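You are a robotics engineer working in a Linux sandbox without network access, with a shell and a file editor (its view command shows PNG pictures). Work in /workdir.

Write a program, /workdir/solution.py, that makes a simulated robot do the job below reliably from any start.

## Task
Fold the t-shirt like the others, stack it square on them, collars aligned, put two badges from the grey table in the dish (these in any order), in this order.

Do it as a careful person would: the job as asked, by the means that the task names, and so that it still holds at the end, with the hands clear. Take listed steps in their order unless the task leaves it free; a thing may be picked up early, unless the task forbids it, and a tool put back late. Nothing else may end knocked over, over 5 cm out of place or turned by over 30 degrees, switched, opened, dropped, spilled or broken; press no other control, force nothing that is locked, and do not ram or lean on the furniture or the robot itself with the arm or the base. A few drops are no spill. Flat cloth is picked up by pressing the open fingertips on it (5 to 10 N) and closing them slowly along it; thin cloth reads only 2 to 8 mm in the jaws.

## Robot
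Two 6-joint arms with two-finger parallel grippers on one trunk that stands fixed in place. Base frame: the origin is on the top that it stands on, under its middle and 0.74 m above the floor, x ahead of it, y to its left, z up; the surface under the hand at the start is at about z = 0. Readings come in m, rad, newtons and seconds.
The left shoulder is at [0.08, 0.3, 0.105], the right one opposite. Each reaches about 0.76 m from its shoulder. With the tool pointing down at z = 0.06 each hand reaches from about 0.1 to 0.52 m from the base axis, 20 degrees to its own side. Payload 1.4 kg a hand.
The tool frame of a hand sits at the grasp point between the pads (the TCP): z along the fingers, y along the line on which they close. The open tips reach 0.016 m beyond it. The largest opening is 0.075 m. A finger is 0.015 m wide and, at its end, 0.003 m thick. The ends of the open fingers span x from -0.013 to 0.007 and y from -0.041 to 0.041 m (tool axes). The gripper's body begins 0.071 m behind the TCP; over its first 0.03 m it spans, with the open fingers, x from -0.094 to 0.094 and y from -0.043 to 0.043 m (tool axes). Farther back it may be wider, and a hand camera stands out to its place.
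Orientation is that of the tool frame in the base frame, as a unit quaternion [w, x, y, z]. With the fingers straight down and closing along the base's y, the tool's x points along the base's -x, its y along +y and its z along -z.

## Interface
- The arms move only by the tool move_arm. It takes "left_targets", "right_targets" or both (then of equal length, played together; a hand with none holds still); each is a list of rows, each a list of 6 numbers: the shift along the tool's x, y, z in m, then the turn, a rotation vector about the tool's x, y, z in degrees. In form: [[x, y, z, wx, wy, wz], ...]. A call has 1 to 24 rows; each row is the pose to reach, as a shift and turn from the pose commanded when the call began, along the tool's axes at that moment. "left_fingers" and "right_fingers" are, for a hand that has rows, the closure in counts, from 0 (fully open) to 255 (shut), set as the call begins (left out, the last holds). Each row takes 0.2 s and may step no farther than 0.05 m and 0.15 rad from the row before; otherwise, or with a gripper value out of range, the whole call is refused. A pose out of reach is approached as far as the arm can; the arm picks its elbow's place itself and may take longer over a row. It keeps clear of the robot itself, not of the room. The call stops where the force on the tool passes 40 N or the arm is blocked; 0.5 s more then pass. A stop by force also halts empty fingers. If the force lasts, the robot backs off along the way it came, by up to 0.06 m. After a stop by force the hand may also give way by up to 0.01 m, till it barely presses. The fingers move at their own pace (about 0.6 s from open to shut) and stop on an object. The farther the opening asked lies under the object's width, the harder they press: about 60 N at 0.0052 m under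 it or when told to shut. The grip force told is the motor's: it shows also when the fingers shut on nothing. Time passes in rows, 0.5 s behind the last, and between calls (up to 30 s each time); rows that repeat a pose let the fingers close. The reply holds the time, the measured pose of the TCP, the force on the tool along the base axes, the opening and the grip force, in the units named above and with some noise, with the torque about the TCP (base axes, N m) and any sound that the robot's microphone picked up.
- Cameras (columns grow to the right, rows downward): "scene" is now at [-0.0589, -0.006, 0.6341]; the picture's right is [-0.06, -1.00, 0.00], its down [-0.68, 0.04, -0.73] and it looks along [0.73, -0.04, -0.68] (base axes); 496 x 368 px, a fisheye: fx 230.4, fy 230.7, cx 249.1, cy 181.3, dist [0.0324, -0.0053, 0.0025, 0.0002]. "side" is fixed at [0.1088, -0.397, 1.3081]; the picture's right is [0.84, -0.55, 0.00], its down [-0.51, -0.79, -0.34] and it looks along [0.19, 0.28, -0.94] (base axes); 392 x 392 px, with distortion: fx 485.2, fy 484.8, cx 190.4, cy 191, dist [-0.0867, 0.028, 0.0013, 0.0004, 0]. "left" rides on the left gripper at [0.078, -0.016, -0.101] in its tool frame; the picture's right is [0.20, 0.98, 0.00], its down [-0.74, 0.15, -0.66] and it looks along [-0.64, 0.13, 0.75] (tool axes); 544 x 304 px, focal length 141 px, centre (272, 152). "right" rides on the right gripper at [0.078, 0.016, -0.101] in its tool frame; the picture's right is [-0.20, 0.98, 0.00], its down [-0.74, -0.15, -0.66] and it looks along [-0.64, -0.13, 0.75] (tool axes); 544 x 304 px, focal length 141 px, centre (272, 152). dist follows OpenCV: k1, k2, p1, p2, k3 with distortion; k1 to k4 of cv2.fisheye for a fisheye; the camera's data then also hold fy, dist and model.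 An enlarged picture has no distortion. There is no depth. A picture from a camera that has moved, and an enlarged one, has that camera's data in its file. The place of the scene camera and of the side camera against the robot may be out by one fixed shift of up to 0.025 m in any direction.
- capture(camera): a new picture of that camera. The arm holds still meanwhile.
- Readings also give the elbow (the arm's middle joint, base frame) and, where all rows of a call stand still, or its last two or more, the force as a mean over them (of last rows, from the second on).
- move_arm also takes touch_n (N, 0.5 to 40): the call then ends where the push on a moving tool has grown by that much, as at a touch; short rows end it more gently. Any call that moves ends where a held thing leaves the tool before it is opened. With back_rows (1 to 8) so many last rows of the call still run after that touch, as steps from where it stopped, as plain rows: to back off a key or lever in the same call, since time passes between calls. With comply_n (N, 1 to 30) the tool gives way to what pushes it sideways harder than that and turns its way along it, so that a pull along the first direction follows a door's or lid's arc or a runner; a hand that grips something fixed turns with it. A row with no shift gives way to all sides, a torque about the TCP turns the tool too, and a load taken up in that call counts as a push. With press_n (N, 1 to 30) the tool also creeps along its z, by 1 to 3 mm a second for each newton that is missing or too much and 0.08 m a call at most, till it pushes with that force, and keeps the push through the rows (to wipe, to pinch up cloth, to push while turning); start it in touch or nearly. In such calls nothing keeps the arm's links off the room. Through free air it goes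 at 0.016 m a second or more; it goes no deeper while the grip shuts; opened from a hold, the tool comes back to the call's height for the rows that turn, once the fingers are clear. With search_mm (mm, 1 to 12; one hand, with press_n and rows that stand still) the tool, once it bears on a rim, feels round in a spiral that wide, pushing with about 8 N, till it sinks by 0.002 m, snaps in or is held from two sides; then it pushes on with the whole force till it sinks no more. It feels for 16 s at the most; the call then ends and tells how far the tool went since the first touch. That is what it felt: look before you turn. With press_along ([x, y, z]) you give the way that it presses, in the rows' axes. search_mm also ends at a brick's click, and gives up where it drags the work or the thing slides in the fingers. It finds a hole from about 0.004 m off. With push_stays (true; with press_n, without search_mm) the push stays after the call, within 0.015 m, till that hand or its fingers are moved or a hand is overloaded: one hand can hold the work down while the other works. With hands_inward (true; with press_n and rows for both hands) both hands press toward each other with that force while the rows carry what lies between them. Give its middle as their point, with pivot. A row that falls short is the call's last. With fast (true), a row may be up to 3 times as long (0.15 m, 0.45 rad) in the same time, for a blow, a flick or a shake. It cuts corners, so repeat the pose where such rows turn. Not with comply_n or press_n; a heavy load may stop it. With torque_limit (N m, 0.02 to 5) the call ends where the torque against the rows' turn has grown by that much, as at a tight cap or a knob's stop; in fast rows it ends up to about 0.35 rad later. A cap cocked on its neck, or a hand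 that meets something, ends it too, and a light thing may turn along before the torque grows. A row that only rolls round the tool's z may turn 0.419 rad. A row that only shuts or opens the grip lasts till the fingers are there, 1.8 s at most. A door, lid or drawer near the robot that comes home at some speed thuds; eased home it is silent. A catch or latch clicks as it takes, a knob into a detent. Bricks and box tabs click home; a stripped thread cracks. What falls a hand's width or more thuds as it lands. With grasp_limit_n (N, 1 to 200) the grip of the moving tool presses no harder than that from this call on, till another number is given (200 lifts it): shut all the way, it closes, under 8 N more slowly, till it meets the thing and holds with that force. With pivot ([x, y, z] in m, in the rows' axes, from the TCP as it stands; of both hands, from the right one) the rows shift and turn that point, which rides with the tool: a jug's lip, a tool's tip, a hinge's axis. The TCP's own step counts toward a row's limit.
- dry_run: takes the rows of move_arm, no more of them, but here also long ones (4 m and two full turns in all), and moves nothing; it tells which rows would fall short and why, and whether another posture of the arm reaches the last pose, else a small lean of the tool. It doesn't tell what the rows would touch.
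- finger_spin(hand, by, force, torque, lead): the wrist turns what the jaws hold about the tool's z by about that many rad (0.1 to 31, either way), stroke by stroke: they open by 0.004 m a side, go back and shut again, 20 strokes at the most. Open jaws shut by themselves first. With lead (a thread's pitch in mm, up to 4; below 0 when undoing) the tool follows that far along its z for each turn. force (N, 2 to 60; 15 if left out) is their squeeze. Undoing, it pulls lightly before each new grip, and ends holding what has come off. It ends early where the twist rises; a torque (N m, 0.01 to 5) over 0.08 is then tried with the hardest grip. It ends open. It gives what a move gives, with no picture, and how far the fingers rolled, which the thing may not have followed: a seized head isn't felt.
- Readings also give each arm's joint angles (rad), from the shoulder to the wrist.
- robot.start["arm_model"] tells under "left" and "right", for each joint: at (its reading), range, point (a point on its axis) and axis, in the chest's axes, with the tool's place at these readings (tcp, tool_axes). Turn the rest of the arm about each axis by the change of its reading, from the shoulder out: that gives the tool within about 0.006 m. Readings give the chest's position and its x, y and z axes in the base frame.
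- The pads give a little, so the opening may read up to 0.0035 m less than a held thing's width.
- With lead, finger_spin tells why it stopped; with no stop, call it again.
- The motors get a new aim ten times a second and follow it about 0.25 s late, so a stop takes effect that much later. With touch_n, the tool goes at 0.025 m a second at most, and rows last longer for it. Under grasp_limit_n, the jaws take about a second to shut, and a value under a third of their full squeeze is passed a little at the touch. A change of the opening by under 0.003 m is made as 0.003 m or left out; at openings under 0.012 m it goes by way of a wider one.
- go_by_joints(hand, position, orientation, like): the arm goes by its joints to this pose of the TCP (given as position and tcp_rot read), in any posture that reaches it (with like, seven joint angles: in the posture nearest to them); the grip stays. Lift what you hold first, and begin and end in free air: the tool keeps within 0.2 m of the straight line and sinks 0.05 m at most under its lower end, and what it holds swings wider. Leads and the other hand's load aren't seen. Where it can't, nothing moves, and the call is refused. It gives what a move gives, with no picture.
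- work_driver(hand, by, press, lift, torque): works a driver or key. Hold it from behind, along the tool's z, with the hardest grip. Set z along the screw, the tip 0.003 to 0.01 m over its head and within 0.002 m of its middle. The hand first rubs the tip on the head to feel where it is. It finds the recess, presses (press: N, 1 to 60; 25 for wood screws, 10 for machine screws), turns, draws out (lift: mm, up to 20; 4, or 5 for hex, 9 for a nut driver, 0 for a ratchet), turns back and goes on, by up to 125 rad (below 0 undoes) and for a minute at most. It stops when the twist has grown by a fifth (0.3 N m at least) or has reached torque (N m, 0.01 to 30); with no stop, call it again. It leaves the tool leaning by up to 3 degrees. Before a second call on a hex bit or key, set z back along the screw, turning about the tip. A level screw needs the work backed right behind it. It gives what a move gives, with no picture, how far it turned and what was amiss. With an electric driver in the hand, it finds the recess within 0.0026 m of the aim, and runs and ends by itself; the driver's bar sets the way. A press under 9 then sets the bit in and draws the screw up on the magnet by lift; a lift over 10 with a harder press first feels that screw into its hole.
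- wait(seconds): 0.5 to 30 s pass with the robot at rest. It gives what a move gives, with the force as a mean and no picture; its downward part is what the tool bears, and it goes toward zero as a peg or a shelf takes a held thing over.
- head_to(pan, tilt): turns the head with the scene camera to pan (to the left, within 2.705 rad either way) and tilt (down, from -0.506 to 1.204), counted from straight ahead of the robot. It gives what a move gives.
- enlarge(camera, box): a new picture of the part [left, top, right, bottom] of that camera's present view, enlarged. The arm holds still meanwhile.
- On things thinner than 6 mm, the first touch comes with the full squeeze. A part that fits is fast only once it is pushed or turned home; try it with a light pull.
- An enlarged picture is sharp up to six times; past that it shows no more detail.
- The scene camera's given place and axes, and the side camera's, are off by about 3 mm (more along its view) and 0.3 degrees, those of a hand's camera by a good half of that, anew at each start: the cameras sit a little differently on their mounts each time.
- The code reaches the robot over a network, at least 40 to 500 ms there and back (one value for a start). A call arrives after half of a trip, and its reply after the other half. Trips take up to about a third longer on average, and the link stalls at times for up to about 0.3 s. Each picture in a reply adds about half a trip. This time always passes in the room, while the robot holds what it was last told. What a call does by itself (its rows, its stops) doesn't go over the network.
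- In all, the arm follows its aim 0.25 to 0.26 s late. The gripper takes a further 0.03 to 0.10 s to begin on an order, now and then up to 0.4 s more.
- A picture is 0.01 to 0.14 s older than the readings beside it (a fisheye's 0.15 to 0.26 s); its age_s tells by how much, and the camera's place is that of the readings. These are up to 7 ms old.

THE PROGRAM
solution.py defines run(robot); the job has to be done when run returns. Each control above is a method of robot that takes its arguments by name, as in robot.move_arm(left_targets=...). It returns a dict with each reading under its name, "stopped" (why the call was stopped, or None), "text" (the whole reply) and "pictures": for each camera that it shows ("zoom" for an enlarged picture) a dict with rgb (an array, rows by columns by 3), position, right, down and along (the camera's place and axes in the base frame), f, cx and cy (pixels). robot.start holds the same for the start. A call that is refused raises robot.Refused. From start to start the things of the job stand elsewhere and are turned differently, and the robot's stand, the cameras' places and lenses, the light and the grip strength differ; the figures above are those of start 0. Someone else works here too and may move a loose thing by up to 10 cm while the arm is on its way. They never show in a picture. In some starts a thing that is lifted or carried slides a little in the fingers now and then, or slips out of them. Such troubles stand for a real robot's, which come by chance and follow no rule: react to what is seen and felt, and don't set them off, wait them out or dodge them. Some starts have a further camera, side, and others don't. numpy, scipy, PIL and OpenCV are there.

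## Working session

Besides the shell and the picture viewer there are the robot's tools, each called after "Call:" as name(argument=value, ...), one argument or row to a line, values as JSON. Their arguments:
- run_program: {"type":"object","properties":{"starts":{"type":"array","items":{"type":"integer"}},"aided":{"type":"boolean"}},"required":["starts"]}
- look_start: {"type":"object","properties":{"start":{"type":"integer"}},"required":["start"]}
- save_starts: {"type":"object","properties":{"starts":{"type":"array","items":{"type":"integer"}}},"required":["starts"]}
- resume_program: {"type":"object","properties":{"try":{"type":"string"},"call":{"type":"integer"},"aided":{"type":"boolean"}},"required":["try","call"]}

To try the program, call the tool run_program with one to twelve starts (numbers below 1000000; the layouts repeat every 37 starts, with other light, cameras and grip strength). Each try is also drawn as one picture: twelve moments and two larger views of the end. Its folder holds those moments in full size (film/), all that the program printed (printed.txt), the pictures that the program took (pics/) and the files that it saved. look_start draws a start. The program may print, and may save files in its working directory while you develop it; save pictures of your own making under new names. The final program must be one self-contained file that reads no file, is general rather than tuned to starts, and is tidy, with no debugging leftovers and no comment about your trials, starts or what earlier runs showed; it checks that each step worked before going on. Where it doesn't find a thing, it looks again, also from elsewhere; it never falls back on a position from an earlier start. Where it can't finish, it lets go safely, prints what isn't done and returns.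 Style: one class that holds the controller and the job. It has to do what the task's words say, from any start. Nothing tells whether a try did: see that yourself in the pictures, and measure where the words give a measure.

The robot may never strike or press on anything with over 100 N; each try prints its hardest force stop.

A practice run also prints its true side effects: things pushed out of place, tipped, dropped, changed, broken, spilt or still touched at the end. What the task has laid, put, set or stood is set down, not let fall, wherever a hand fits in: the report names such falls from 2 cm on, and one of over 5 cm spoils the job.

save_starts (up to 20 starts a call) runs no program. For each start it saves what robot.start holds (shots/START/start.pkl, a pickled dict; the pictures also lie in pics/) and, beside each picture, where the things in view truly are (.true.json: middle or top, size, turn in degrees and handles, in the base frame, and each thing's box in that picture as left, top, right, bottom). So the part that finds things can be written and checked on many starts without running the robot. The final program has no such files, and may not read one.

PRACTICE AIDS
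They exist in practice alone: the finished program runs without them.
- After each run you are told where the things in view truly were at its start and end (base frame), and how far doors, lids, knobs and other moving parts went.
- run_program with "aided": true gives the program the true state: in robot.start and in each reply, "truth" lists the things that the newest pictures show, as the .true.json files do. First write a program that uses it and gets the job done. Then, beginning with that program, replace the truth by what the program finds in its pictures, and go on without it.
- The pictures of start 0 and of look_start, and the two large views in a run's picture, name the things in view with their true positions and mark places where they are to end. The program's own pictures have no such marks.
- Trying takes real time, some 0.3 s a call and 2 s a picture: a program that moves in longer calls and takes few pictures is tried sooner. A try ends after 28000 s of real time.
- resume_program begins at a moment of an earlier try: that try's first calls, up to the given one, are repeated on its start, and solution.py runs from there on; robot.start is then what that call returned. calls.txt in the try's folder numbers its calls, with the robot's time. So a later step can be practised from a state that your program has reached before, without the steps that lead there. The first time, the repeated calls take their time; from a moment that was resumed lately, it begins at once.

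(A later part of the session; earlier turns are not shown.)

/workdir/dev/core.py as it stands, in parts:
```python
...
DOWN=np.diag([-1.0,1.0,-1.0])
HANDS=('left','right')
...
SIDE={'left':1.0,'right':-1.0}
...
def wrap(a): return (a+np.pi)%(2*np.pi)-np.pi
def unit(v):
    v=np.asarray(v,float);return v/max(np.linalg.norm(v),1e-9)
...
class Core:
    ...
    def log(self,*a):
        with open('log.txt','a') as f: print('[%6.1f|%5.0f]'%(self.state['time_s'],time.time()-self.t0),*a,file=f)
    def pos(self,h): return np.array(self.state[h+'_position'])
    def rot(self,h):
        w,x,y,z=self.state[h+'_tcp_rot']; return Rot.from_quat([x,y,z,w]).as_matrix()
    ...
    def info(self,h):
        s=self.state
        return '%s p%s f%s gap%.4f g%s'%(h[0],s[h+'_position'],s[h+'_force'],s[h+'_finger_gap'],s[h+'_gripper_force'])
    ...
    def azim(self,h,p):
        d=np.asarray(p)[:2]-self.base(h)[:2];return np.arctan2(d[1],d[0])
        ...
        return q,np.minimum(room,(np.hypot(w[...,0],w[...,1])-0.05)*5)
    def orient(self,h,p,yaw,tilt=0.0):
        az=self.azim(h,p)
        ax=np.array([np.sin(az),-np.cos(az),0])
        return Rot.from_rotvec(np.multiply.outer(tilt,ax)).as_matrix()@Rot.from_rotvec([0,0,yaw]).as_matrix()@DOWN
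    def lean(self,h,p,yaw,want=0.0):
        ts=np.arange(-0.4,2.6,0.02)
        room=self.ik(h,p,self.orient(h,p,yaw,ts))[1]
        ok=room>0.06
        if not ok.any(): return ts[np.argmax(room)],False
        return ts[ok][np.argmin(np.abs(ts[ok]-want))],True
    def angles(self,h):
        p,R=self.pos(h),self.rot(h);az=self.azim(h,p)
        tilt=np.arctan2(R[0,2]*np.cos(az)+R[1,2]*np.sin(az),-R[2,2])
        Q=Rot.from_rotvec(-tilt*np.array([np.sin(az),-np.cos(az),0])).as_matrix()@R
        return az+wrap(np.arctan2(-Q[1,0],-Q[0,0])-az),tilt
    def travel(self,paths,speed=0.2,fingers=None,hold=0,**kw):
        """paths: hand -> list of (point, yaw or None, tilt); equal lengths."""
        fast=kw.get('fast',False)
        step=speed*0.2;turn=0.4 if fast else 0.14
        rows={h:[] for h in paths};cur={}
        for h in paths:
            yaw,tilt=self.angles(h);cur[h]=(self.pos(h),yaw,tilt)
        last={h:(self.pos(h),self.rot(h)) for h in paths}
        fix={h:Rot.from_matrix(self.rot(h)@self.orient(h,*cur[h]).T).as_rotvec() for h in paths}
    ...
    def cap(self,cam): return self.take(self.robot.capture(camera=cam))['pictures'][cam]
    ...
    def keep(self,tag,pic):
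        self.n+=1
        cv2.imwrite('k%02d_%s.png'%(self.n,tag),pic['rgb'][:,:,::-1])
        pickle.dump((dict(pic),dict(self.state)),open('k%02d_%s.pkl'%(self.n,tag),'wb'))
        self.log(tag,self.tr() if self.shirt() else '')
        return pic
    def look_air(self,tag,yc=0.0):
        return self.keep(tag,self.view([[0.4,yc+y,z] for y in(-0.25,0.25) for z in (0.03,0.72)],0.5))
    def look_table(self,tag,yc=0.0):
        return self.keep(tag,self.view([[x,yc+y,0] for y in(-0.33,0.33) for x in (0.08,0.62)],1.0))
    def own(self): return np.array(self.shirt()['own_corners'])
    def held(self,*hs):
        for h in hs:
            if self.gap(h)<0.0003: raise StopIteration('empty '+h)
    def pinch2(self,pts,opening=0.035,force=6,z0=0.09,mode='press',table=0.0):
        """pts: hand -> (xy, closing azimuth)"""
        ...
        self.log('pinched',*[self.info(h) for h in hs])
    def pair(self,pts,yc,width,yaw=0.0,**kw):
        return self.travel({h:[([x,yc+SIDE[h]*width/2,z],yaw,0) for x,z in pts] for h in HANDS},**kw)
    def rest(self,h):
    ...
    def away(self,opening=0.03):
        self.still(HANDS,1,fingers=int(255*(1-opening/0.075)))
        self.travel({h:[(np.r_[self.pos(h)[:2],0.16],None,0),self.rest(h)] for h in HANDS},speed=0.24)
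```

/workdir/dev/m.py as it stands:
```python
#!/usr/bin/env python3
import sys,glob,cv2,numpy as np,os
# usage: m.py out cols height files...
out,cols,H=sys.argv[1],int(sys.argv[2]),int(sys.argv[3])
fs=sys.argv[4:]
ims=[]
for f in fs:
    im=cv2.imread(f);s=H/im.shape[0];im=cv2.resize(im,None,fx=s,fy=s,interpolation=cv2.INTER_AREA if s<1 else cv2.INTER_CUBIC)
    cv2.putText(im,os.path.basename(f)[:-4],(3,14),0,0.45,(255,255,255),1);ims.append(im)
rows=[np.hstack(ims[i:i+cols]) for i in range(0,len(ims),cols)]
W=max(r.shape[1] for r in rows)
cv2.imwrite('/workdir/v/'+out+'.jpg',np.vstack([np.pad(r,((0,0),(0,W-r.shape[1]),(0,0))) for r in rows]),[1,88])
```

```bash
cd /workdir; d=$(ls -d runs/009*); echo $d; cut -c1-220 $d/log.txt; dev/m.py a 4 420 $(ls $d/k*.png | grep -v side)
```

```text
runs/009_start34
[  42.2|    0] 0.30702058562904216 l p[0.4242, 0.1509, 0.4553] f[-2.7, 0.3, -7.3] gap0.0041 g14.9 r p[0.4194, -0.1559, 0.4447] f[1.1, 1.6, -0.6] gap0.0023 g59.1
[  44.0|    7] l p[0.4492, 0.0355, 0.3994] f[3.9, -3.2, 5.3] gap0.0041 g14.8 r p[0.4489, -0.3121, 0.404] f[-2.6, 3.1, -5.5] gap0.0023 g58.8
[  44.0|   10] ss own [[0.469, -0.036, 0.139], [0.426, -0.331, 0.176], [0.422, -0.309, 0.419], [0.445, 0.03, 0.385]] neck [0.415, -0.173, 0.468] open 0.17
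[  49.8|   35] laid own [[0.534, -0.006, 0.002], [0.535, -0.321, 0.013], [0.212, -0.311, 0.065], [0.19, 0.035, 0.028]] neck [0.243, -0.186, 0.085] open 0.67
[  54.3|   44] free own [[0.53, -0.005, 0.002], [0.535, -0.321, 0.013], [0.245, -0.33, 0.022], [0.192, 0.034, 0.008]] neck [0.247, -0.21, 0.002] open 0.68
[  54.3|   45] side own [[0.53, -0.005, 0.002], [0.535, -0.321, 0.013], [0.245, -0.33, 0.022], [0.192, 0.034, 0.008]] neck [0.247, -0.21, 0.002] open 0.68
[  61.0|   55] pressed l p[0.5105, -0.034, 0.0248] f[3.2, -2.2, 10.7] gap0.0350 g0.1 r p[0.5152, -0.2962, 0.0173] f[-2.8, -0.1, 5.7] gap0.0352 g0.1
[  63.8|   70] pinched l p[0.5146, -0.0385, 0.0206] f[1.6, 0.0, 9.2] gap0.0000 g45.2 r p[0.5147, -0.296, 0.0175] f[-7.1, 0.3, 4.7] gap0.0022 g59.2
[  63.8|   72] L own [[0.534, -0.019, 0.002], [0.532, -0.306, 0.009], [0.245, -0.331, 0.022], [0.196, 0.035, 0.009]] neck [0.246, -0.211, 0.002] open 0.68
[  63.8|   73] R own [[0.534, -0.019, 0.002], [0.532, -0.306, 0.009], [0.245, -0.331, 0.022], [0.196, 0.035, 0.009]] neck [0.246, -0.211, 0.002] open 0.68
```

View /workdir/v/a.jpg

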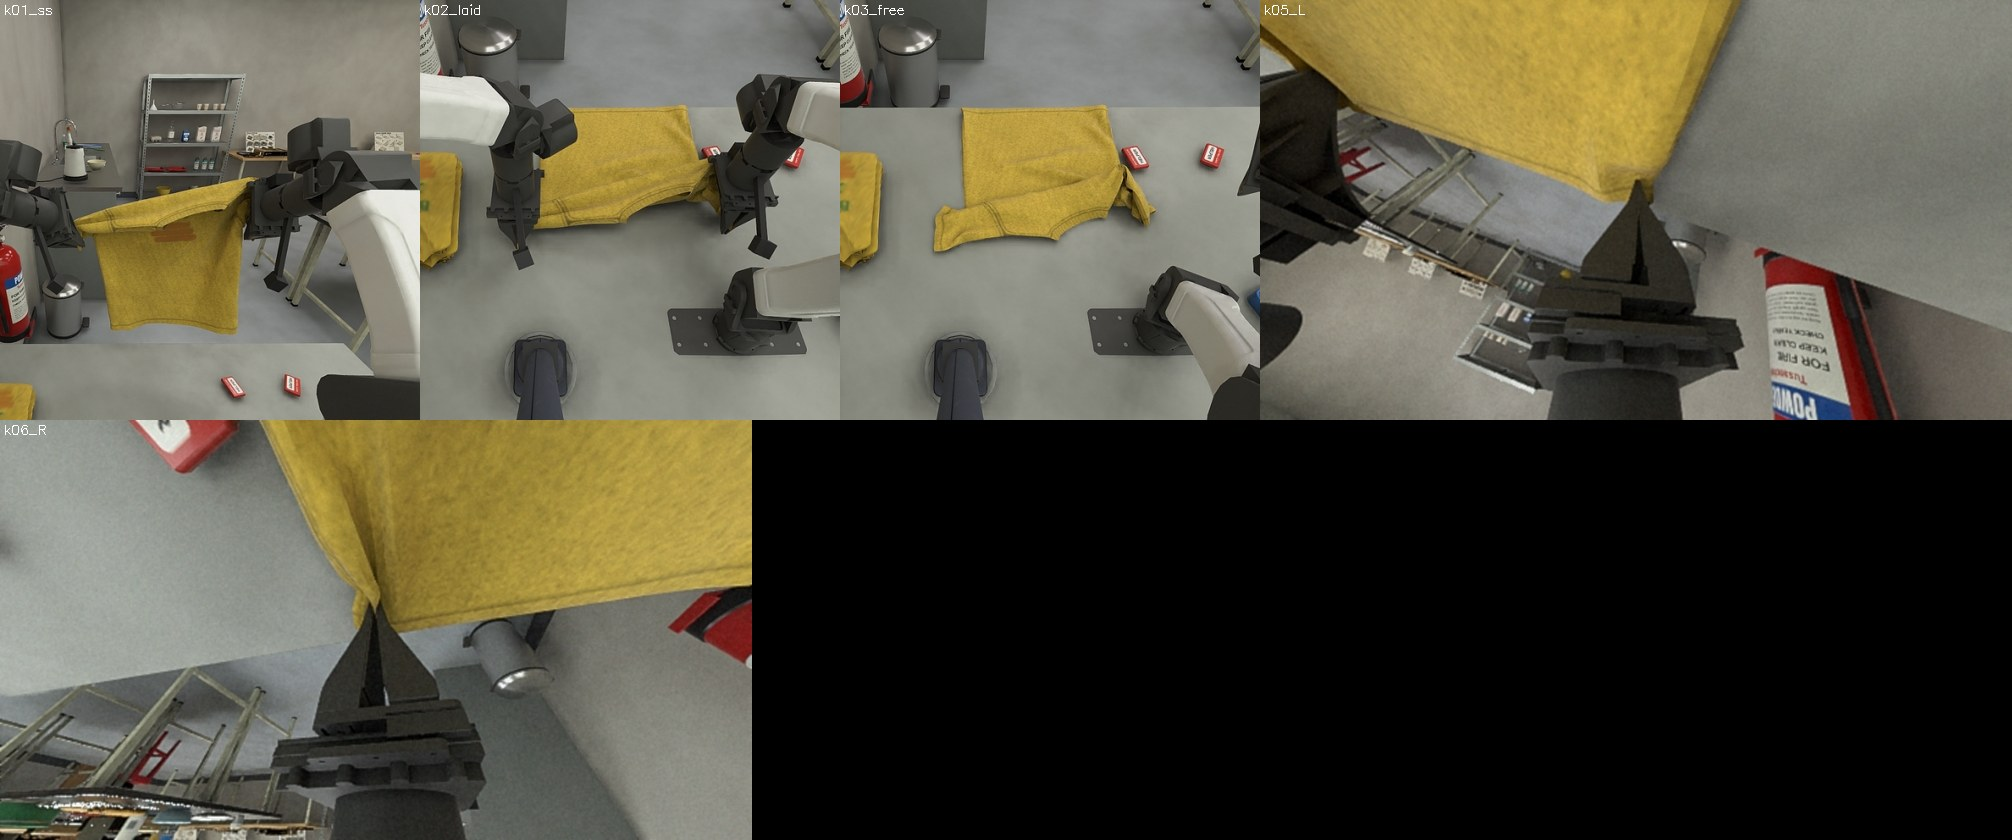

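```bash
cd /workdir; python3 - <<'E'
s=open('dev/core.py').read()
a=s.index("    def orient(");b=s.index("    def lean(")
s=s[:a]+'''    def orient(self,h,p,yaw,tilt=0.0):
        ax=np.array([np.sin(yaw),-np.cos(yaw),0])
        return Rot.from_rotvec(np.multiply.outer(tilt,ax)).as_matrix()@Rot.from_rotvec([0,0,yaw]).as_matrix()@DOWN
'''+s[b:]
a=s.index("    def angles(");b=s.index("    def travel(")
s=s[:a]+'''    def angles(self,h):
        R=self.rot(h);az=self.azim(h,self.pos(h))
        yaw=np.arctan2(-R[0,1],R[1,1])
        return az+wrap(yaw-az),np.arctan2(R[0,2]*np.cos(yaw)+R[1,2]*np.sin(yaw),-R[2,2])
'''+s[b:]
s=s.replace("ts=np.arange(-0.4,2.6,0.02)","ts=np.arange(-0.6,2.4,0.02)")
s=s.replace("[([x,yc+SIDE[h]*width/2,z],yaw,0) for x,z in pts]","[([x+(dx or {}).get(h,0),yc+SIDE[h]*width/2,z],self.azim(h,[0.4,yc+SIDE[h]*width/2]) if yaw is None else yaw[h],0) for x,z in pts]").replace("def pair(self,pts,yc,width,yaw=0.0,**kw)","def pair(self,pts,yc,width,yaw=None,dx=None,**kw)")
open('dev/core.py','w').write(s)
E
cat runs/009_start34/calls.txt | tail -18
cat > dev/e5.py <<'E'
def side_pinch(c,S,H,inward,hs):
    """hs = (hand for the sleeve, hand for the hem)"""
    e=unit((S-H)[:2]);n=np.array([-e[1],e[0]]);n*=np.sign(n@inward)
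    s=S[:2]+0.025*n-0.03*e;h=H[:2]+0.022*n+0.03*e
    c.pinch2({hs[0]:(s,c.azim(hs[0],s)+np.pi/2),hs[1]:(h,c.azim(hs[1],h)+np.pi/2)},opening=0.04)
    c.keep('L',c.cap('left'));c.keep('R',c.cap('right'))
    c.held('left','right')
    return np.linalg.norm(c.pos('left')-c.pos('right'))
def job(c):
    yc=-0.13
    c.look_table('s',yc);o=c.own()
    W=side_pinch(c,o[3],o[0],np.array([0,-1.0]),('left','right'))
    c.travel({h:[(c.pos(h)+[0,0,0.12],None,0)] for h in HANDS})
    c.pair([(0.42,0.45)],yc,W,hold=2);c.log(W,c.info('left'),c.info('right'));c.look_air('side',yc)
    c.pair([(0.54,0.42),(0.50,0.33),(0.23,0.08),(0.15,0.035)],yc,W,dx={'left':-0.03,'right':0.03});c.look_table('laid',yc)
    c.away();c.look_table('free',yc)
    o=c.own()
    W=side_pinch(c,o[2],o[1],np.array([-1.0,0]),('left','right'))
    c.pair([(0.44,0.15),(0.42,0.45)],yc,W,hold=2);c.log(W,c.info('left'),c.info('right'));c.look_air('side',yc)
    c.pair([(0.54,0.42),(0.50,0.33),(0.23,0.08),(0.15,0.035)],yc,W,dx={'left':-0.03,'right':0.03});c.look_table('laid',yc)
    c.away();c.look_table('free',yc);c.keep('side',c.cap('side'))
def run(robot):
    c=Core(robot)
    try: job(c)
    except StopIteration as e: c.log('gave up',e)
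E
cat dev/core.py dev/e5.py > solution.py
```

```text
24 42.2 s move_arm
25 44.0 s move_arm
26 44.0 s capture
27 44.1 s enlarge
28 48.5 s move_arm
29 49.8 s head_to
30 49.9 s capture
31 49.9 s enlarge
32 50.9 s move_arm
33 54.3 s move_arm
34 54.4 s enlarge
35 54.4 s capture
36 58.3 s move_arm
37 59.5 s move_arm
38 61.0 s move_arm
39 63.8 s move_arm
40 63.9 s capture
41 63.9 s capture
```

```bash
cd /workdir; ls; ls runs | tail -20; wc -l dev/*.py; cat dev/core.py
```

```text
dev
pics
runs
shots
solution.py
start0
v
002_start1
004_start12
005_start12
007_start110
007_start147
007_start36
007_start73
008_start12
008_start20
008_start33
008_start34
008_start6
008_start9
009_start34
   22 dev/cal.py
  208 dev/core.py
   31 dev/e1.py
   67 dev/e2.py
   74 dev/e3.py
   16 dev/e4.py
   25 dev/e5.py
   22 dev/geo.py
    9 dev/heap.py
   12 dev/m.py
   10 dev/mont.py
   14 dev/mont2.py
   11 dev/reach.py
   12 dev/summ.py
   10 dev/summ2.py
    8 dev/t_ik.py
  551 total
import time, pickle
import numpy as np, cv2
from scipy.spatial.transform import Rotation as Rot
DOWN=np.diag([-1.0,1.0,-1.0])
HANDS=('left','right')
OTHER={'left':'right','right':'left'}
SIDE={'left':1.0,'right':-1.0}
QLO=np.array([-2.5,-1.536,0.035,-1.536,0.035,-2.059]);QHI=np.array([2.5,2.059,3.054,1.536,3.107,2.059])
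def wrap(a): return (a+np.pi)%(2*np.pi)-np.pi
def unit(v):
    v=np.asarray(v,float);return v/max(np.linalg.norm(v),1e-9)
def project(p,P):
    P=np.asarray(P,float)
    d=P-np.asarray(p['position'])
    x=d@np.asarray(p['right']);y=d@np.asarray(p['down']);z=d@np.asarray(p['along'])
    f=p['f'];fy=p.get('fy',f);m=p.get('model')
    if m=='fisheye':
        r=np.hypot(x,y);th=np.arctan2(r,z);k=p['dist'];t2=th*th
        td=th*(1+t2*(k[0]+t2*(k[1]+t2*(k[2]+t2*k[3]))))
        s=td/np.maximum(r,1e-9);u=x*s;v=y*s
    else:
        z=np.where(z>1e-3,z,1e-3)
        u=x/z;v=y/z
        if m=='radial':
            k1,k2,p1,p2,k3=p['dist'];r2=u*u+v*v;g=1+r2*(k1+r2*(k2+r2*k3))
            u,v=u*g+2*p1*u*v+p2*(r2+2*u*u),v*g+p1*(r2+2*v*v)+2*p2*u*v
    return np.stack([u*f+p['cx'],v*fy+p['cy']],-1)
def ortho(p,x0,x1,y0,y1,res,z=0.0):
    xs=np.arange(x1,x0,-res);ys=np.arange(y1,y0,-res)
    X,Y=np.meshgrid(xs,ys,indexing='ij')
    uv=project(p,np.stack([X,Y,np.full_like(X,z)],-1)).astype(np.float32)
    return cv2.remap(p['rgb'],uv[...,0]-0.5,uv[...,1]-0.5,cv2.INTER_CUBIC)
class Core:
    def __init__(self,robot):
        self.robot=robot
        self.state=dict(robot.start)
        if 'left_position' not in self.state: self.take(robot.wait(seconds=0.5))
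        self.t0=time.time();self.views={};self.n=0
    def take(self,r):
        self.state.update({k:v for k,v in r.items() if k!='pictures'})
        return r
    def log(self,*a):
        with open('log.txt','a') as f: print('[%6.1f|%5.0f]'%(self.state['time_s'],time.time()-self.t0),*a,file=f)
    def pos(self,h): return np.array(self.state[h+'_position'])
    def rot(self,h):
        w,x,y,z=self.state[h+'_tcp_rot']; return Rot.from_quat([x,y,z,w]).as_matrix()
    def gap(self,h): return self.state[h+'_finger_gap']
    def info(self,h):
        s=self.state
        return '%s p%s f%s gap%.4f g%s'%(h[0],s[h+'_position'],s[h+'_force'],s[h+'_finger_gap'],s[h+'_gripper_force'])
    def base(self,h): return np.array([0.06,0.3*SIDE[h],0.0])
    def azim(self,h,p):
        d=np.asarray(p)[:2]-self.base(h)[:2];return np.arctan2(d[1],d[0])
    def ik(self,h,p,R):
        w=np.asarray(p,float)-R@np.array([0.044,0,0.1665])-self.base(h)
        az=np.arctan2(w[...,1],w[...,0]);zero=np.zeros_like(az)
        u=np.stack([np.cos(az),np.sin(az),zero],-1);n=np.stack([-np.sin(az),np.cos(az),zero],-1)
        z=R[...,2];zr=(z*u).sum(-1);zn=(z*n).sum(-1)
        pitch=np.arctan2(zr,-z[...,2])
        r=np.hypot(w[...,0],w[...,1])-0.02-0.0738*np.sin(pitch);v=w[...,2]-0.105+0.0738*np.cos(pitch)
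        a,b=0.264,0.2523
        c=(r*r+v*v-a*a-b*b)/(2*a*b);bend=np.arccos(np.clip(c,-1,1))
        q2=np.arctan2(r,v)-np.arctan2(b*np.sin(bend),a+b*np.cos(bend))
        q4=bend+0.2403
        q5=np.pi-pitch-q2-q4
        a6=u*np.cos(pitch)[...,None]+np.array([0,0,1.0])*np.sin(pitch)[...,None]
        roll=np.arctan2((R[...,1]*a6).sum(-1),-(R[...,0]*a6).sum(-1))
        q=np.stack([az,q2,q4,q5,np.pi/2+np.arcsin(np.clip(zn,-1,1)),roll],-1)
        room=np.minimum(np.minimum(q-QLO,QHI-q).min(-1),np.where(c<1,bend-0.3,-c))
        return q,np.minimum(room,(np.hypot(w[...,0],w[...,1])-0.05)*5)
    def orient(self,h,p,yaw,tilt=0.0):
        ax=np.array([np.sin(yaw),-np.cos(yaw),0])
        return Rot.from_rotvec(np.multiply.outer(tilt,ax)).as_matrix()@Rot.from_rotvec([0,0,yaw]).as_matrix()@DOWN
    def lean(self,h,p,yaw,want=0.0):
        ts=np.arange(-0.6,2.4,0.02)
        room=self.ik(h,p,self.orient(h,p,yaw,ts))[1]
        ok=room>0.06
        if not ok.any(): return ts[np.argmax(room)],False
        return ts[ok][np.argmin(np.abs(ts[ok]-want))],True
    def angles(self,h):
        R=self.rot(h);az=self.azim(h,self.pos(h))
        yaw=np.arctan2(-R[0,1],R[1,1])
        return az+wrap(yaw-az),np.arctan2(R[0,2]*np.cos(yaw)+R[1,2]*np.sin(yaw),-R[2,2])
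    def travel(self,paths,speed=0.2,fingers=None,hold=0,**kw):
        """paths: hand -> list of (point, yaw or None, tilt); equal lengths."""
        fast=kw.get('fast',False)
        step=speed*0.2;turn=0.4 if fast else 0.14
        rows={h:[] for h in paths};cur={}
        for h in paths:
            yaw,tilt=self.angles(h);cur[h]=(self.pos(h),yaw,tilt)
        last={h:(self.pos(h),self.rot(h)) for h in paths}
        fix={h:Rot.from_matrix(self.rot(h)@self.orient(h,*cur[h]).T).as_rotvec() for h in paths}
        for k in range(len(next(iter(paths.values())))):
            goal={};n=1
            for h in paths:
                p,yaw,tilt=paths[h][k];p=np.array(p,float)
                az0,az=self.azim(h,cur[h][0]),self.azim(h,p)
                yaw=cur[h][1]+az-az0 if yaw is None else az+wrap(yaw-az)
                goal[h]=(p,yaw,tilt)
                n=max(n,np.linalg.norm(p-cur[h][0])/step,abs(yaw-cur[h][1])/turn*1.1)
            n=int(np.ceil(n))
            for i in range(1,n+1):
                s=i/n;pose={};m=1
                for h in paths:
                    p,yaw,tilt=[a+(b-a)*s for a,b in zip(cur[h],goal[h])]
                    tilt,ok=self.lean(h,p,yaw,tilt)
                    if not ok: self.log('UNREACHABLE',h,p.round(3),round(yaw,2))
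                    R=self.orient(h,p,yaw,tilt)
                    if k==0: R=Rot.from_rotvec(fix[h]*(1-s)).as_matrix()@R
                    rv=Rot.from_matrix(last[h][1].T@R).as_rotvec()
                    pose[h]=(p,R,rv);m=max(m,int(np.ceil(np.linalg.norm(rv)/turn)))
                for h in paths:
                    p,R,rv=pose[h];p0,R0=last[h]
                    rows[h]+=[(p0+(p-p0)*j/m,R0@Rot.from_rotvec(rv*j/m).as_matrix()) for j in range(1,m+1)]
                    last[h]=(p,R)
            cur=goal
        for h in paths: rows[h]+=[rows[h][-1]]*hold
        return self.play(rows,fingers,**kw)
    def play(self,rows,fingers=None,**kw):
        base={h:(self.pos(h),self.rot(h)) for h in rows}
        N=len(next(iter(rows.values())))
        for s in range(0,N,24):
            a=dict(kw)
            for h in rows:
                p0,R0=base[h]
                a[h+'_targets']=[[float(v) for v in np.r_[R0.T@(p-p0),np.degrees(Rot.from_matrix(R0.T@R).as_rotvec())]] for p,R in rows[h][s:s+24]]
                base[h]=rows[h][s:s+24][-1]
                if fingers and h in fingers: a[h+'_fingers']=int(fingers[h])
            r=self.take(self.robot.move_arm(**a))
            if r['stopped']:
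                if 'touch_n' not in kw: self.log('stopped:',r['stopped'])
                break
        return r
    def still(self,hands,n,fingers=None,**kw):
        a=dict(kw)
        for h in hands:
            a[h+'_targets']=[[0.0]*6]*n
            if fingers is not None: a[h+'_fingers']=int(fingers)
        return self.take(self.robot.move_arm(**a))
    def go(self,h,p,yaw=None,tilt=0.0,fingers=None,**kw):
        return self.travel({h:[(p,yaw,tilt)]},fingers=None if fingers is None else {h:fingers},**kw)
    def cap(self,cam): return self.take(self.robot.capture(camera=cam))['pictures'][cam]
    def zoom(self,cam,box): return self.take(self.robot.enlarge(camera=cam,box=[int(b) for b in box]))['pictures']['zoom']
    def shirt(self):
        for t in self.state.get('truth',[]):
            if t['name']=='yellow t-shirt': return t
    def tr(self):
        t=self.shirt();return 'own %s neck %s open %s'%(t['own_corners'],t['neck'],t['lies_open'])
    def extra(self,r):
        return [l for l in r['text'].split('\n') if not l.startswith(('left_','right_','chest','head','time_s','left joints','right joints'))]
    def fit_yaw(self,h,p,closing):
        """tool yaw that closes the jaws along the azimuth closing, nearest to the arm's plane"""
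        az=self.azim(h,p)
        return az+(closing-np.pi/2-az+np.pi/2)%np.pi-np.pi/2
    def pinch(self,h,xy,yaw,opening=0.04,slow=False,top=0.035):
        f=int(255*(1-opening/0.075))
        self.travel({h:[([*xy,0.10],yaw,0),([*xy,top],yaw,0)]},fingers={h:f})
        r=self.go(h,[*xy,0.0],yaw,speed=0.025,touch_n=5);self.log('touch',self.info(h))
        if slow:
            self.still([h],3,press_n=7)
            self.still([h],3,fingers=255,press_n=7)
        else:
            p,R=self.pos(h),self.rot(h)
            self.play({h:[(p-[0,0,0.004],R)]})
            self.log('pressed',self.info(h))
            self.still([h],3,fingers=255)
        self.log('pinched',self.info(h))

    def head(self,tilt,pan=0.0):
        now=self.state['head pan, tilt']
        if abs(now[1]-tilt)>0.03 or abs(now[0]-pan)>0.03: self.take(self.robot.head_to(pan=pan,tilt=tilt))
        if (pan,tilt) not in self.views: self.views[pan,tilt]=self.cap('scene')
        return self.views[pan,tilt]
    def view(self,pts,tilt,pan=0.0):
        uv=project(self.head(tilt,pan),pts)
        lo=np.clip(uv.min(0),0,[495,367]);hi=np.clip(uv.max(0),1,[496,368])
        return self.zoom('scene',[*lo,*hi])
    def keep(self,tag,pic):
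        self.n+=1
        cv2.imwrite('k%02d_%s.png'%(self.n,tag),pic['rgb'][:,:,::-1])
        pickle.dump((dict(pic),dict(self.state)),open('k%02d_%s.pkl'%(self.n,tag),'wb'))
        self.log(tag,self.tr() if self.shirt() else '')
        return pic
    def look_air(self,tag,yc=0.0):
        return self.keep(tag,self.view([[0.4,yc+y,z] for y in(-0.25,0.25) for z in (0.03,0.72)],0.5))
    def look_table(self,tag,yc=0.0):
        return self.keep(tag,self.view([[x,yc+y,0] for y in(-0.33,0.33) for x in (0.08,0.62)],1.0))
    def own(self): return np.array(self.shirt()['own_corners'])
    def held(self,*hs):
        for h in hs:
            if self.gap(h)<0.0003: raise StopIteration('empty '+h)
    def pinch2(self,pts,opening=0.035,force=6,z0=0.09,mode='press',table=0.0):
        """pts: hand -> (xy, closing azimuth)"""
        f=int(255*(1-opening/0.075));hs=list(pts)
        yaw={h:self.fit_yaw(h,pts[h][0],pts[h][1]) for h in hs}
        self.travel({h:[([*pts[h][0],table+z0],yaw[h],0)] for h in hs},fingers={h:f for h in hs},speed=0.24)
        self.travel({h:[([*pts[h][0],table+0.026],yaw[h],0)] for h in hs},speed=0.15)
        self.still(hs,5,press_n=force);self.log('pressed',*[self.info(h) for h in hs])
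        if mode=='press': self.still(hs,2,fingers=255,press_n=force)
        else: self.still(hs,2,fingers=255)
        self.log('pinched',*[self.info(h) for h in hs])
    def pair(self,pts,yc,width,yaw=None,dx=None,**kw):
        return self.travel({h:[([x+(dx or {}).get(h,0),yc+SIDE[h]*width/2,z],self.azim(h,[0.4,yc+SIDE[h]*width/2]) if yaw is None else yaw[h],0) for x,z in pts] for h in HANDS},**kw)
    def rest(self,h):
        return (np.array([0.17,0.36*SIDE[h],0.22]),0.3*SIDE[h],0.3)
    def away(self,opening=0.03):
        self.still(HANDS,1,fingers=int(255*(1-opening/0.075)))
        self.travel({h:[(np.r_[self.pos(h)[:2],0.16],None,0),self.rest(h)] for h in HANDS},speed=0.24)
```

```bash
cd /workdir; cat dev/e5.py; cat dev/e3.py; cat dev/m.py
```

```text
def side_pinch(c,S,H,inward,hs):
    """hs = (hand for the sleeve, hand for the hem)"""
    e=unit((S-H)[:2]);n=np.array([-e[1],e[0]]);n*=np.sign(n@inward)
    s=S[:2]+0.025*n-0.03*e;h=H[:2]+0.022*n+0.03*e
    c.pinch2({hs[0]:(s,c.azim(hs[0],s)+np.pi/2),hs[1]:(h,c.azim(hs[1],h)+np.pi/2)},opening=0.04)
    c.keep('L',c.cap('left'));c.keep('R',c.cap('right'))
    c.held('left','right')
    return np.linalg.norm(c.pos('left')-c.pos('right'))
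def job(c):
    yc=-0.13
    c.look_table('s',yc);o=c.own()
    W=side_pinch(c,o[3],o[0],np.array([0,-1.0]),('left','right'))
    c.travel({h:[(c.pos(h)+[0,0,0.12],None,0)] for h in HANDS})
    c.pair([(0.42,0.45)],yc,W,hold=2);c.log(W,c.info('left'),c.info('right'));c.look_air('side',yc)
    c.pair([(0.54,0.42),(0.50,0.33),(0.23,0.08),(0.15,0.035)],yc,W,dx={'left':-0.03,'right':0.03});c.look_table('laid',yc)
    c.away();c.look_table('free',yc)
    o=c.own()
    W=side_pinch(c,o[2],o[1],np.array([-1.0,0]),('left','right'))
    c.pair([(0.44,0.15),(0.42,0.45)],yc,W,hold=2);c.log(W,c.info('left'),c.info('right'));c.look_air('side',yc)
    c.pair([(0.54,0.42),(0.50,0.33),(0.23,0.08),(0.15,0.035)],yc,W,dx={'left':-0.03,'right':0.03});c.look_table('laid',yc)
    c.away();c.look_table('free',yc);c.keep('side',c.cap('side'))
def run(robot):
    c=Core(robot)
    try: job(c)
    except StopIteration as e: c.log('gave up',e)
class X(Core):
    def own(self): return np.array(self.shirt()['own_corners'])
    def held(self,h):
        if self.gap(h)<0.0003: raise StopIteration('empty '+h)
    def air(self,h,P,up=0.025,deep=0.01):
        P=np.array(P)+[0,0,up];az=self.azim(h,P);u=np.array([np.cos(az),np.sin(az),0])
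        if P[2]<0.10: raise StopIteration('too low')
        t=1.4 if P[2]>0.14 else 1.2
        self.go(h,P-0.10*u,az,t,fingers=0,speed=0.24)
        self.keep('pre_'+h,self.cap(h))
        self.go(h,P+deep*u,az,t,speed=0.15)
        self.still([h],3,fingers=255);self.log('air',self.info(h));self.held(h)
    def hang(self,h,z=0.68):
        p=self.pos(h);q=np.array([0.37,0.04*SIDE[h],z])
        self.travel({h:[(np.r_[p[:2],max(p[2],0.2)],None,0),(q,self.azim(h,q),0)]},speed=0.24,hold=2)
        self.log(self.info(h))
    def ready(self,h):
        p=np.array([0.36,0.24*SIDE[h],0.2]);return (p,self.azim(h,p),1.0)
    def swap(self,h,z):
        """h has just taken the lower end; the other lets go"""
        o=OTHER[h];L=np.linalg.norm(self.pos(h)-self.pos(o))
        mid={k:np.array([0.42,SIDE[k]*L*0.4,0.45]) for k in HANDS}
        self.travel({k:[(mid[k],None,0)] for k in HANDS},speed=0.24)
        self.look_air('level')
        self.still([o],1,fingers=0)
        q=np.array([0.37,0.04*SIDE[h],z]);back=mid[o]+[-0.04,0.1*SIDE[o],0.0]
        self.travel({h:[(mid[h]+[0,0,0.08],None,0),(q,self.azim(h,q),0)],o:[(back,None,0),self.ready(o)]},speed=0.24,hold=3)
        self.log(self.info(h));self.held(h)
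    def spread(self,width,z,x=0.45):
        self.travel({h:[([x,SIDE[h]*width/2,z],0.0,0)] for h in HANDS},speed=0.2,hold=1)
        self.log(self.info('left'),self.info('right'))
    def lay(self,width,z,x0,x1):
        self.travel({h:[([x0,SIDE[h]*width/2,z],0.0,0),([max(x0-z*0.8,x1+0.03),SIDE[h]*width/2,0.08],0.0,0),([x1,SIDE[h]*width/2,0.035],0.0,0)] for h in HANDS},speed=0.2)
    def lowest(self,h):
        o=self.own();k=int(np.argmin(o[:,2]));L=np.linalg.norm(o[k]-self.pos(h));self.log('lowest',k,round(L,3),'dists',np.linalg.norm(o-self.pos(h),axis=1).round(3))
        return k,o[k],L
    def away(self):
        self.still(HANDS,2,fingers=120)
        self.travel({h:[(self.pos(h)+[0,0,0.1],None,0),([0.16,0.48*SIDE[h],0.2],0.8*SIDE[h],0)] for h in HANDS})
    def job(self,v):
        c=self
        c.travel({h:[([0.25,0.42*SIDE[h],0.2],0.0,0)] for h in HANDS},speed=0.24)
        c.look_table('start')
        cen=np.array(c.shirt()['centre'])
        h='left' if cen[1]>0.05 else 'right';o=OTHER[h]
        c.travel({h:[([*cen[:2],0.13],c.azim(h,cen),0),([*cen[:2],0.055],c.azim(h,cen),0)]},fingers={h:80})
        c.still([h],3,fingers=255);c.log(c.info(h));c.held(h)
        c.hang(h,0.55);c.look_air('hang1');k,P,L=c.lowest(h)
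        c.air(o,P);c.swap(o,0.69);h,o=o,h
        c.look_air('hang2');k2,P,L=c.lowest(h)
        c.air(o,P);L=np.linalg.norm(c.pos(h)-c.pos(o))
        if v==0:
            c.spread(L,0.42);c.look_air('diag')
            c.spread(L,0.36,0.55)
            c.lay(L,0.36,0.55,0.18);c.look_table('laid');c.keep('side',c.cap('side'))
            c.away();c.look_table('free')
        else:
            if k2<2: c.swap(o,0.62);h,o=o,h;k=k2
            else:
                c.swap(h,0.62)
            c.look_air('hang3');c.lowest(h)
            c.keep('side',c.cap('side'))
            P=c.own()[1-k]
            c.air(o,P,up=0.015,deep=0.015);L=np.linalg.norm(c.pos(h)-c.pos(o));c.log('L',L)
            c.spread(0.28,0.48);c.look_air('hem')
            c.spread(0.28,0.46,0.57)
            c.lay(0.28,0.46,0.57,0.13);c.look_table('laid')
            c.away();c.look_table('free');c.keep('side',c.cap('side'))
def run(robot):
    c=X(robot)
    v=int(round(abs(robot.start['head pan, tilt'][0])*1000))%2
    c.log('variant',v)
    try: c.job(v)
    except StopIteration as e: c.log('gave up',e)
#!/usr/bin/env python3
import sys,glob,cv2,numpy as np,os
# usage: m.py out cols height files...
out,cols,H=sys.argv[1],int(sys.argv[2]),int(sys.argv[3])
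fs=sys.argv[4:]
ims=[]
for f in fs:
    im=cv2.imread(f);s=H/im.shape[0];im=cv2.resize(im,None,fx=s,fy=s,interpolation=cv2.INTER_AREA if s<1 else cv2.INTER_CUBIC)
    cv2.putText(im,os.path.basename(f)[:-4],(3,14),0,0.45,(255,255,255),1);ims.append(im)
rows=[np.hstack(ims[i:i+cols]) for i in range(0,len(ims),cols)]
W=max(r.shape[1] for r in rows)
cv2.imwrite('/workdir/v/'+out+'.jpg',np.vstack([np.pad(r,((0,0),(0,W-r.shape[1]),(0,0))) for r in rows]),[1,88])
```

Call:
resume_program(
  try="runs/009_start34",
  call=33,
  aided=true,
)

```text
start 34: the program ran to its end; ended at 62 s after 8 calls; force stops 0; side effects: none; picture: runs/010_start34/film.png
truly, at the start (base frame, m): yellow t-shirt middle [0.311, -0.186, 0.022], its own corners (two of the hem, then the upper outer ends) [[0.364, -0.17, 0.003], [0.306, -0.191, 0.002], [0.287, -0.12, 0.001], [0.338, -0.306, 0.002]], the middle of its top edge [0.26, -0.214, 0.002], 22% lying open; badge middle [0.397, -0.503, 0.008], turned 148.0 degrees; badge dish top [0.072, -0.529, 0.004], turned 22.0 degrees; badge middle [0.393, -0.348, 0.008], turned 13.0 degrees; dish middle [0.072, -0.529, 0.015], turned 22.0 degrees; folded yellow t-shirt middle [0.264, 0.234, 0.052], turned 90.0 degrees; folded yellow t-shirt middle [0.256, 0.229, 0.031], turned 91.0 degrees; folded yellow t-shirt middle [0.264, 0.237, 0.01], turned 89.0 degrees; fire extinguisher middle [0.801, 0.359, 0.07], turned 0.0 degrees
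truly, at the end (base frame, m): yellow t-shirt middle [0.346, -0.167, 0.009], its own corners (two of the hem, then the upper outer ends) [[0.53, -0.005, 0.002], [0.535, -0.321, 0.013], [0.245, -0.33, 0.022], [0.192, 0.034, 0.008]], the middle of its top edge [0.247, -0.21, 0.002], 68% lying open; badge middle [0.397, -0.503, 0.008], turned 148.0 degrees; badge dish top [0.072, -0.529, 0.004], turned 22.0 degrees; badge middle [0.393, -0.348, 0.008], turned 13.0 degrees; folded yellow t-shirt middle [0.256, 0.229, 0.031], turned 91.0 degrees; folded yellow t-shirt middle [0.264, 0.234, 0.052], turned 90.0 degrees; folded yellow t-shirt middle [0.264, 0.237, 0.01], turned 89.0 degrees
```

```bash
cd /workdir; ls runs/010_start34 runs/009_start34; cut -c1-260 runs/010_start34/log.txt; cat runs/010_start34/calls.txt | cut -c1-150; cat runs/009_start34/calls.txt | cut -c1-150
```

```text
runs/009_start34:
calls.txt
film
film.png
k01_ss.pkl
k01_ss.png
k02_laid.pkl
k02_laid.png
k03_free.pkl
k03_free.png
k04_side.pkl
k04_side.png
k05_L.pkl
k05_L.png
k06_R.pkl
k06_R.png
log.txt
pics
printed.txt
solution.py

runs/010_start34:
calls.txt
film
film.png
k01_s.pkl
k01_s.png
k02_L.pkl
k02_L.png
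k03_R.pkl
k03_R.png
log.txt
pics
printed.txt
solution.py
[  54.3|    1] s own [[0.53, -0.005, 0.002], [0.535, -0.321, 0.013], [0.245, -0.33, 0.022], [0.192, 0.034, 0.008]] neck [0.247, -0.21, 0.002] open 0.68
[  57.6|    3] stopped: stopped in row 13 (left hand): the arm was blocked (arm near the other arm); the commanded pose is now the measured one
[  60.1|    5] pressed l p[0.2195, 0.0174, 0.0388] f[-0.8, -0.3, 1.2] gap0.0401 g0.2 r p[0.4835, -0.0398, 0.0627] f[3.4, 1.9, 2.6] gap0.0403 g0.0
[  61.7|    7] pinched l p[0.2192, 0.0167, 0.0362] f[1.0, 0.4, 1.6] gap0.0000 g44.6 r p[0.4857, -0.039, 0.0543] f[3.7, 2.3, 0.8] gap0.0000 g42.3
[  61.7|    8] L own [[0.53, -0.005, 0.002], [0.535, -0.321, 0.013], [0.245, -0.33, 0.022], [0.192, 0.034, 0.008]] neck [0.247, -0.21, 0.002] open 0.68
[  61.7|    8] R own [[0.53, -0.005, 0.002], [0.535, -0.321, 0.013], [0.245, -0.33, 0.022], [0.192, 0.034, 0.008]] neck [0.247, -0.21, 0.002] open 0.68
[  61.7|    8] gave up empty left
1 1.7 s move_arm
2 3.0 s head_to
3 3.1 s capture
4 3.1 s enlarge
5 5.6 s move_arm
6 8.1 s move_arm
7 13.1 s move_arm
8 14.5 s head_to
9 14.5 s capture
10 14.6 s enlarge
11 18.4 s move_arm
12 18.4 s capture
13 19.8 s move_arm
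14 25.8 s move_arm
15 27.9 s move_arm
16 28.0 s enlarge
17 29.2 s move_arm
18 33.1 s move_arm
19 33.2 s enlarge
20 35.0 s move_arm
21 35.0 s capture
22 36.5 s move_arm
23 39.3 s move_arm
24 42.2 s move_arm
25 44.0 s move_arm
26 44.0 s capture
27 44.1 s enlarge
28 48.5 s move_arm
29 49.8 s head_to
30 49.9 s capture
31 49.9 s enlarge
32 50.9 s move_arm
33 54.3 s move_arm
34 54.3 s capture
35 54.4 s enlarge
36 57.6 s move_arm
37 58.5 s move_arm
38 60.1 s move_arm
39 61.7 s move_arm
40 61.7 s capture
41 61.8 s capture
1 1.7 s move_arm
2 3.0 s head_to
3 3.1 s capture
4 3.1 s enlarge
5 5.6 s move_arm
6 8.1 s move_arm
7 13.1 s move_arm
8 14.5 s head_to
9 14.5 s capture
10 14.6 s enlarge
11 18.4 s move_arm
12 18.4 s capture
13 19.8 s move_arm
14 25.8 s move_arm
15 27.9 s move_arm
16 28.0 s enlarge
17 29.2 s move_arm
18 33.1 s move_arm
19 33.2 s enlarge
20 35.0 s move_arm
21 35.0 s capture
22 36.5 s move_arm
23 39.3 s move_arm
24 42.2 s move_arm
25 44.0 s move_arm
26 44.0 s capture
27 44.1 s enlarge
28 48.5 s move_arm
29 49.8 s head_to
30 49.9 s capture
31 49.9 s enlarge
32 50.9 s move_arm
33 54.3 s move_arm
34 54.4 s enlarge
35 54.4 s capture
36 58.3 s move_arm
37 59.5 s move_arm
38 61.0 s move_arm
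39 63.8 s move_arm
40 63.9 s capture
41 63.9 s capture
```

```bash
cd /workdir; dev/m.py a 3 496 runs/009_start34/k01_ss.png runs/009_start34/k03_free.png runs/009_start34/k04_side.png
```

```text
(no output)
```

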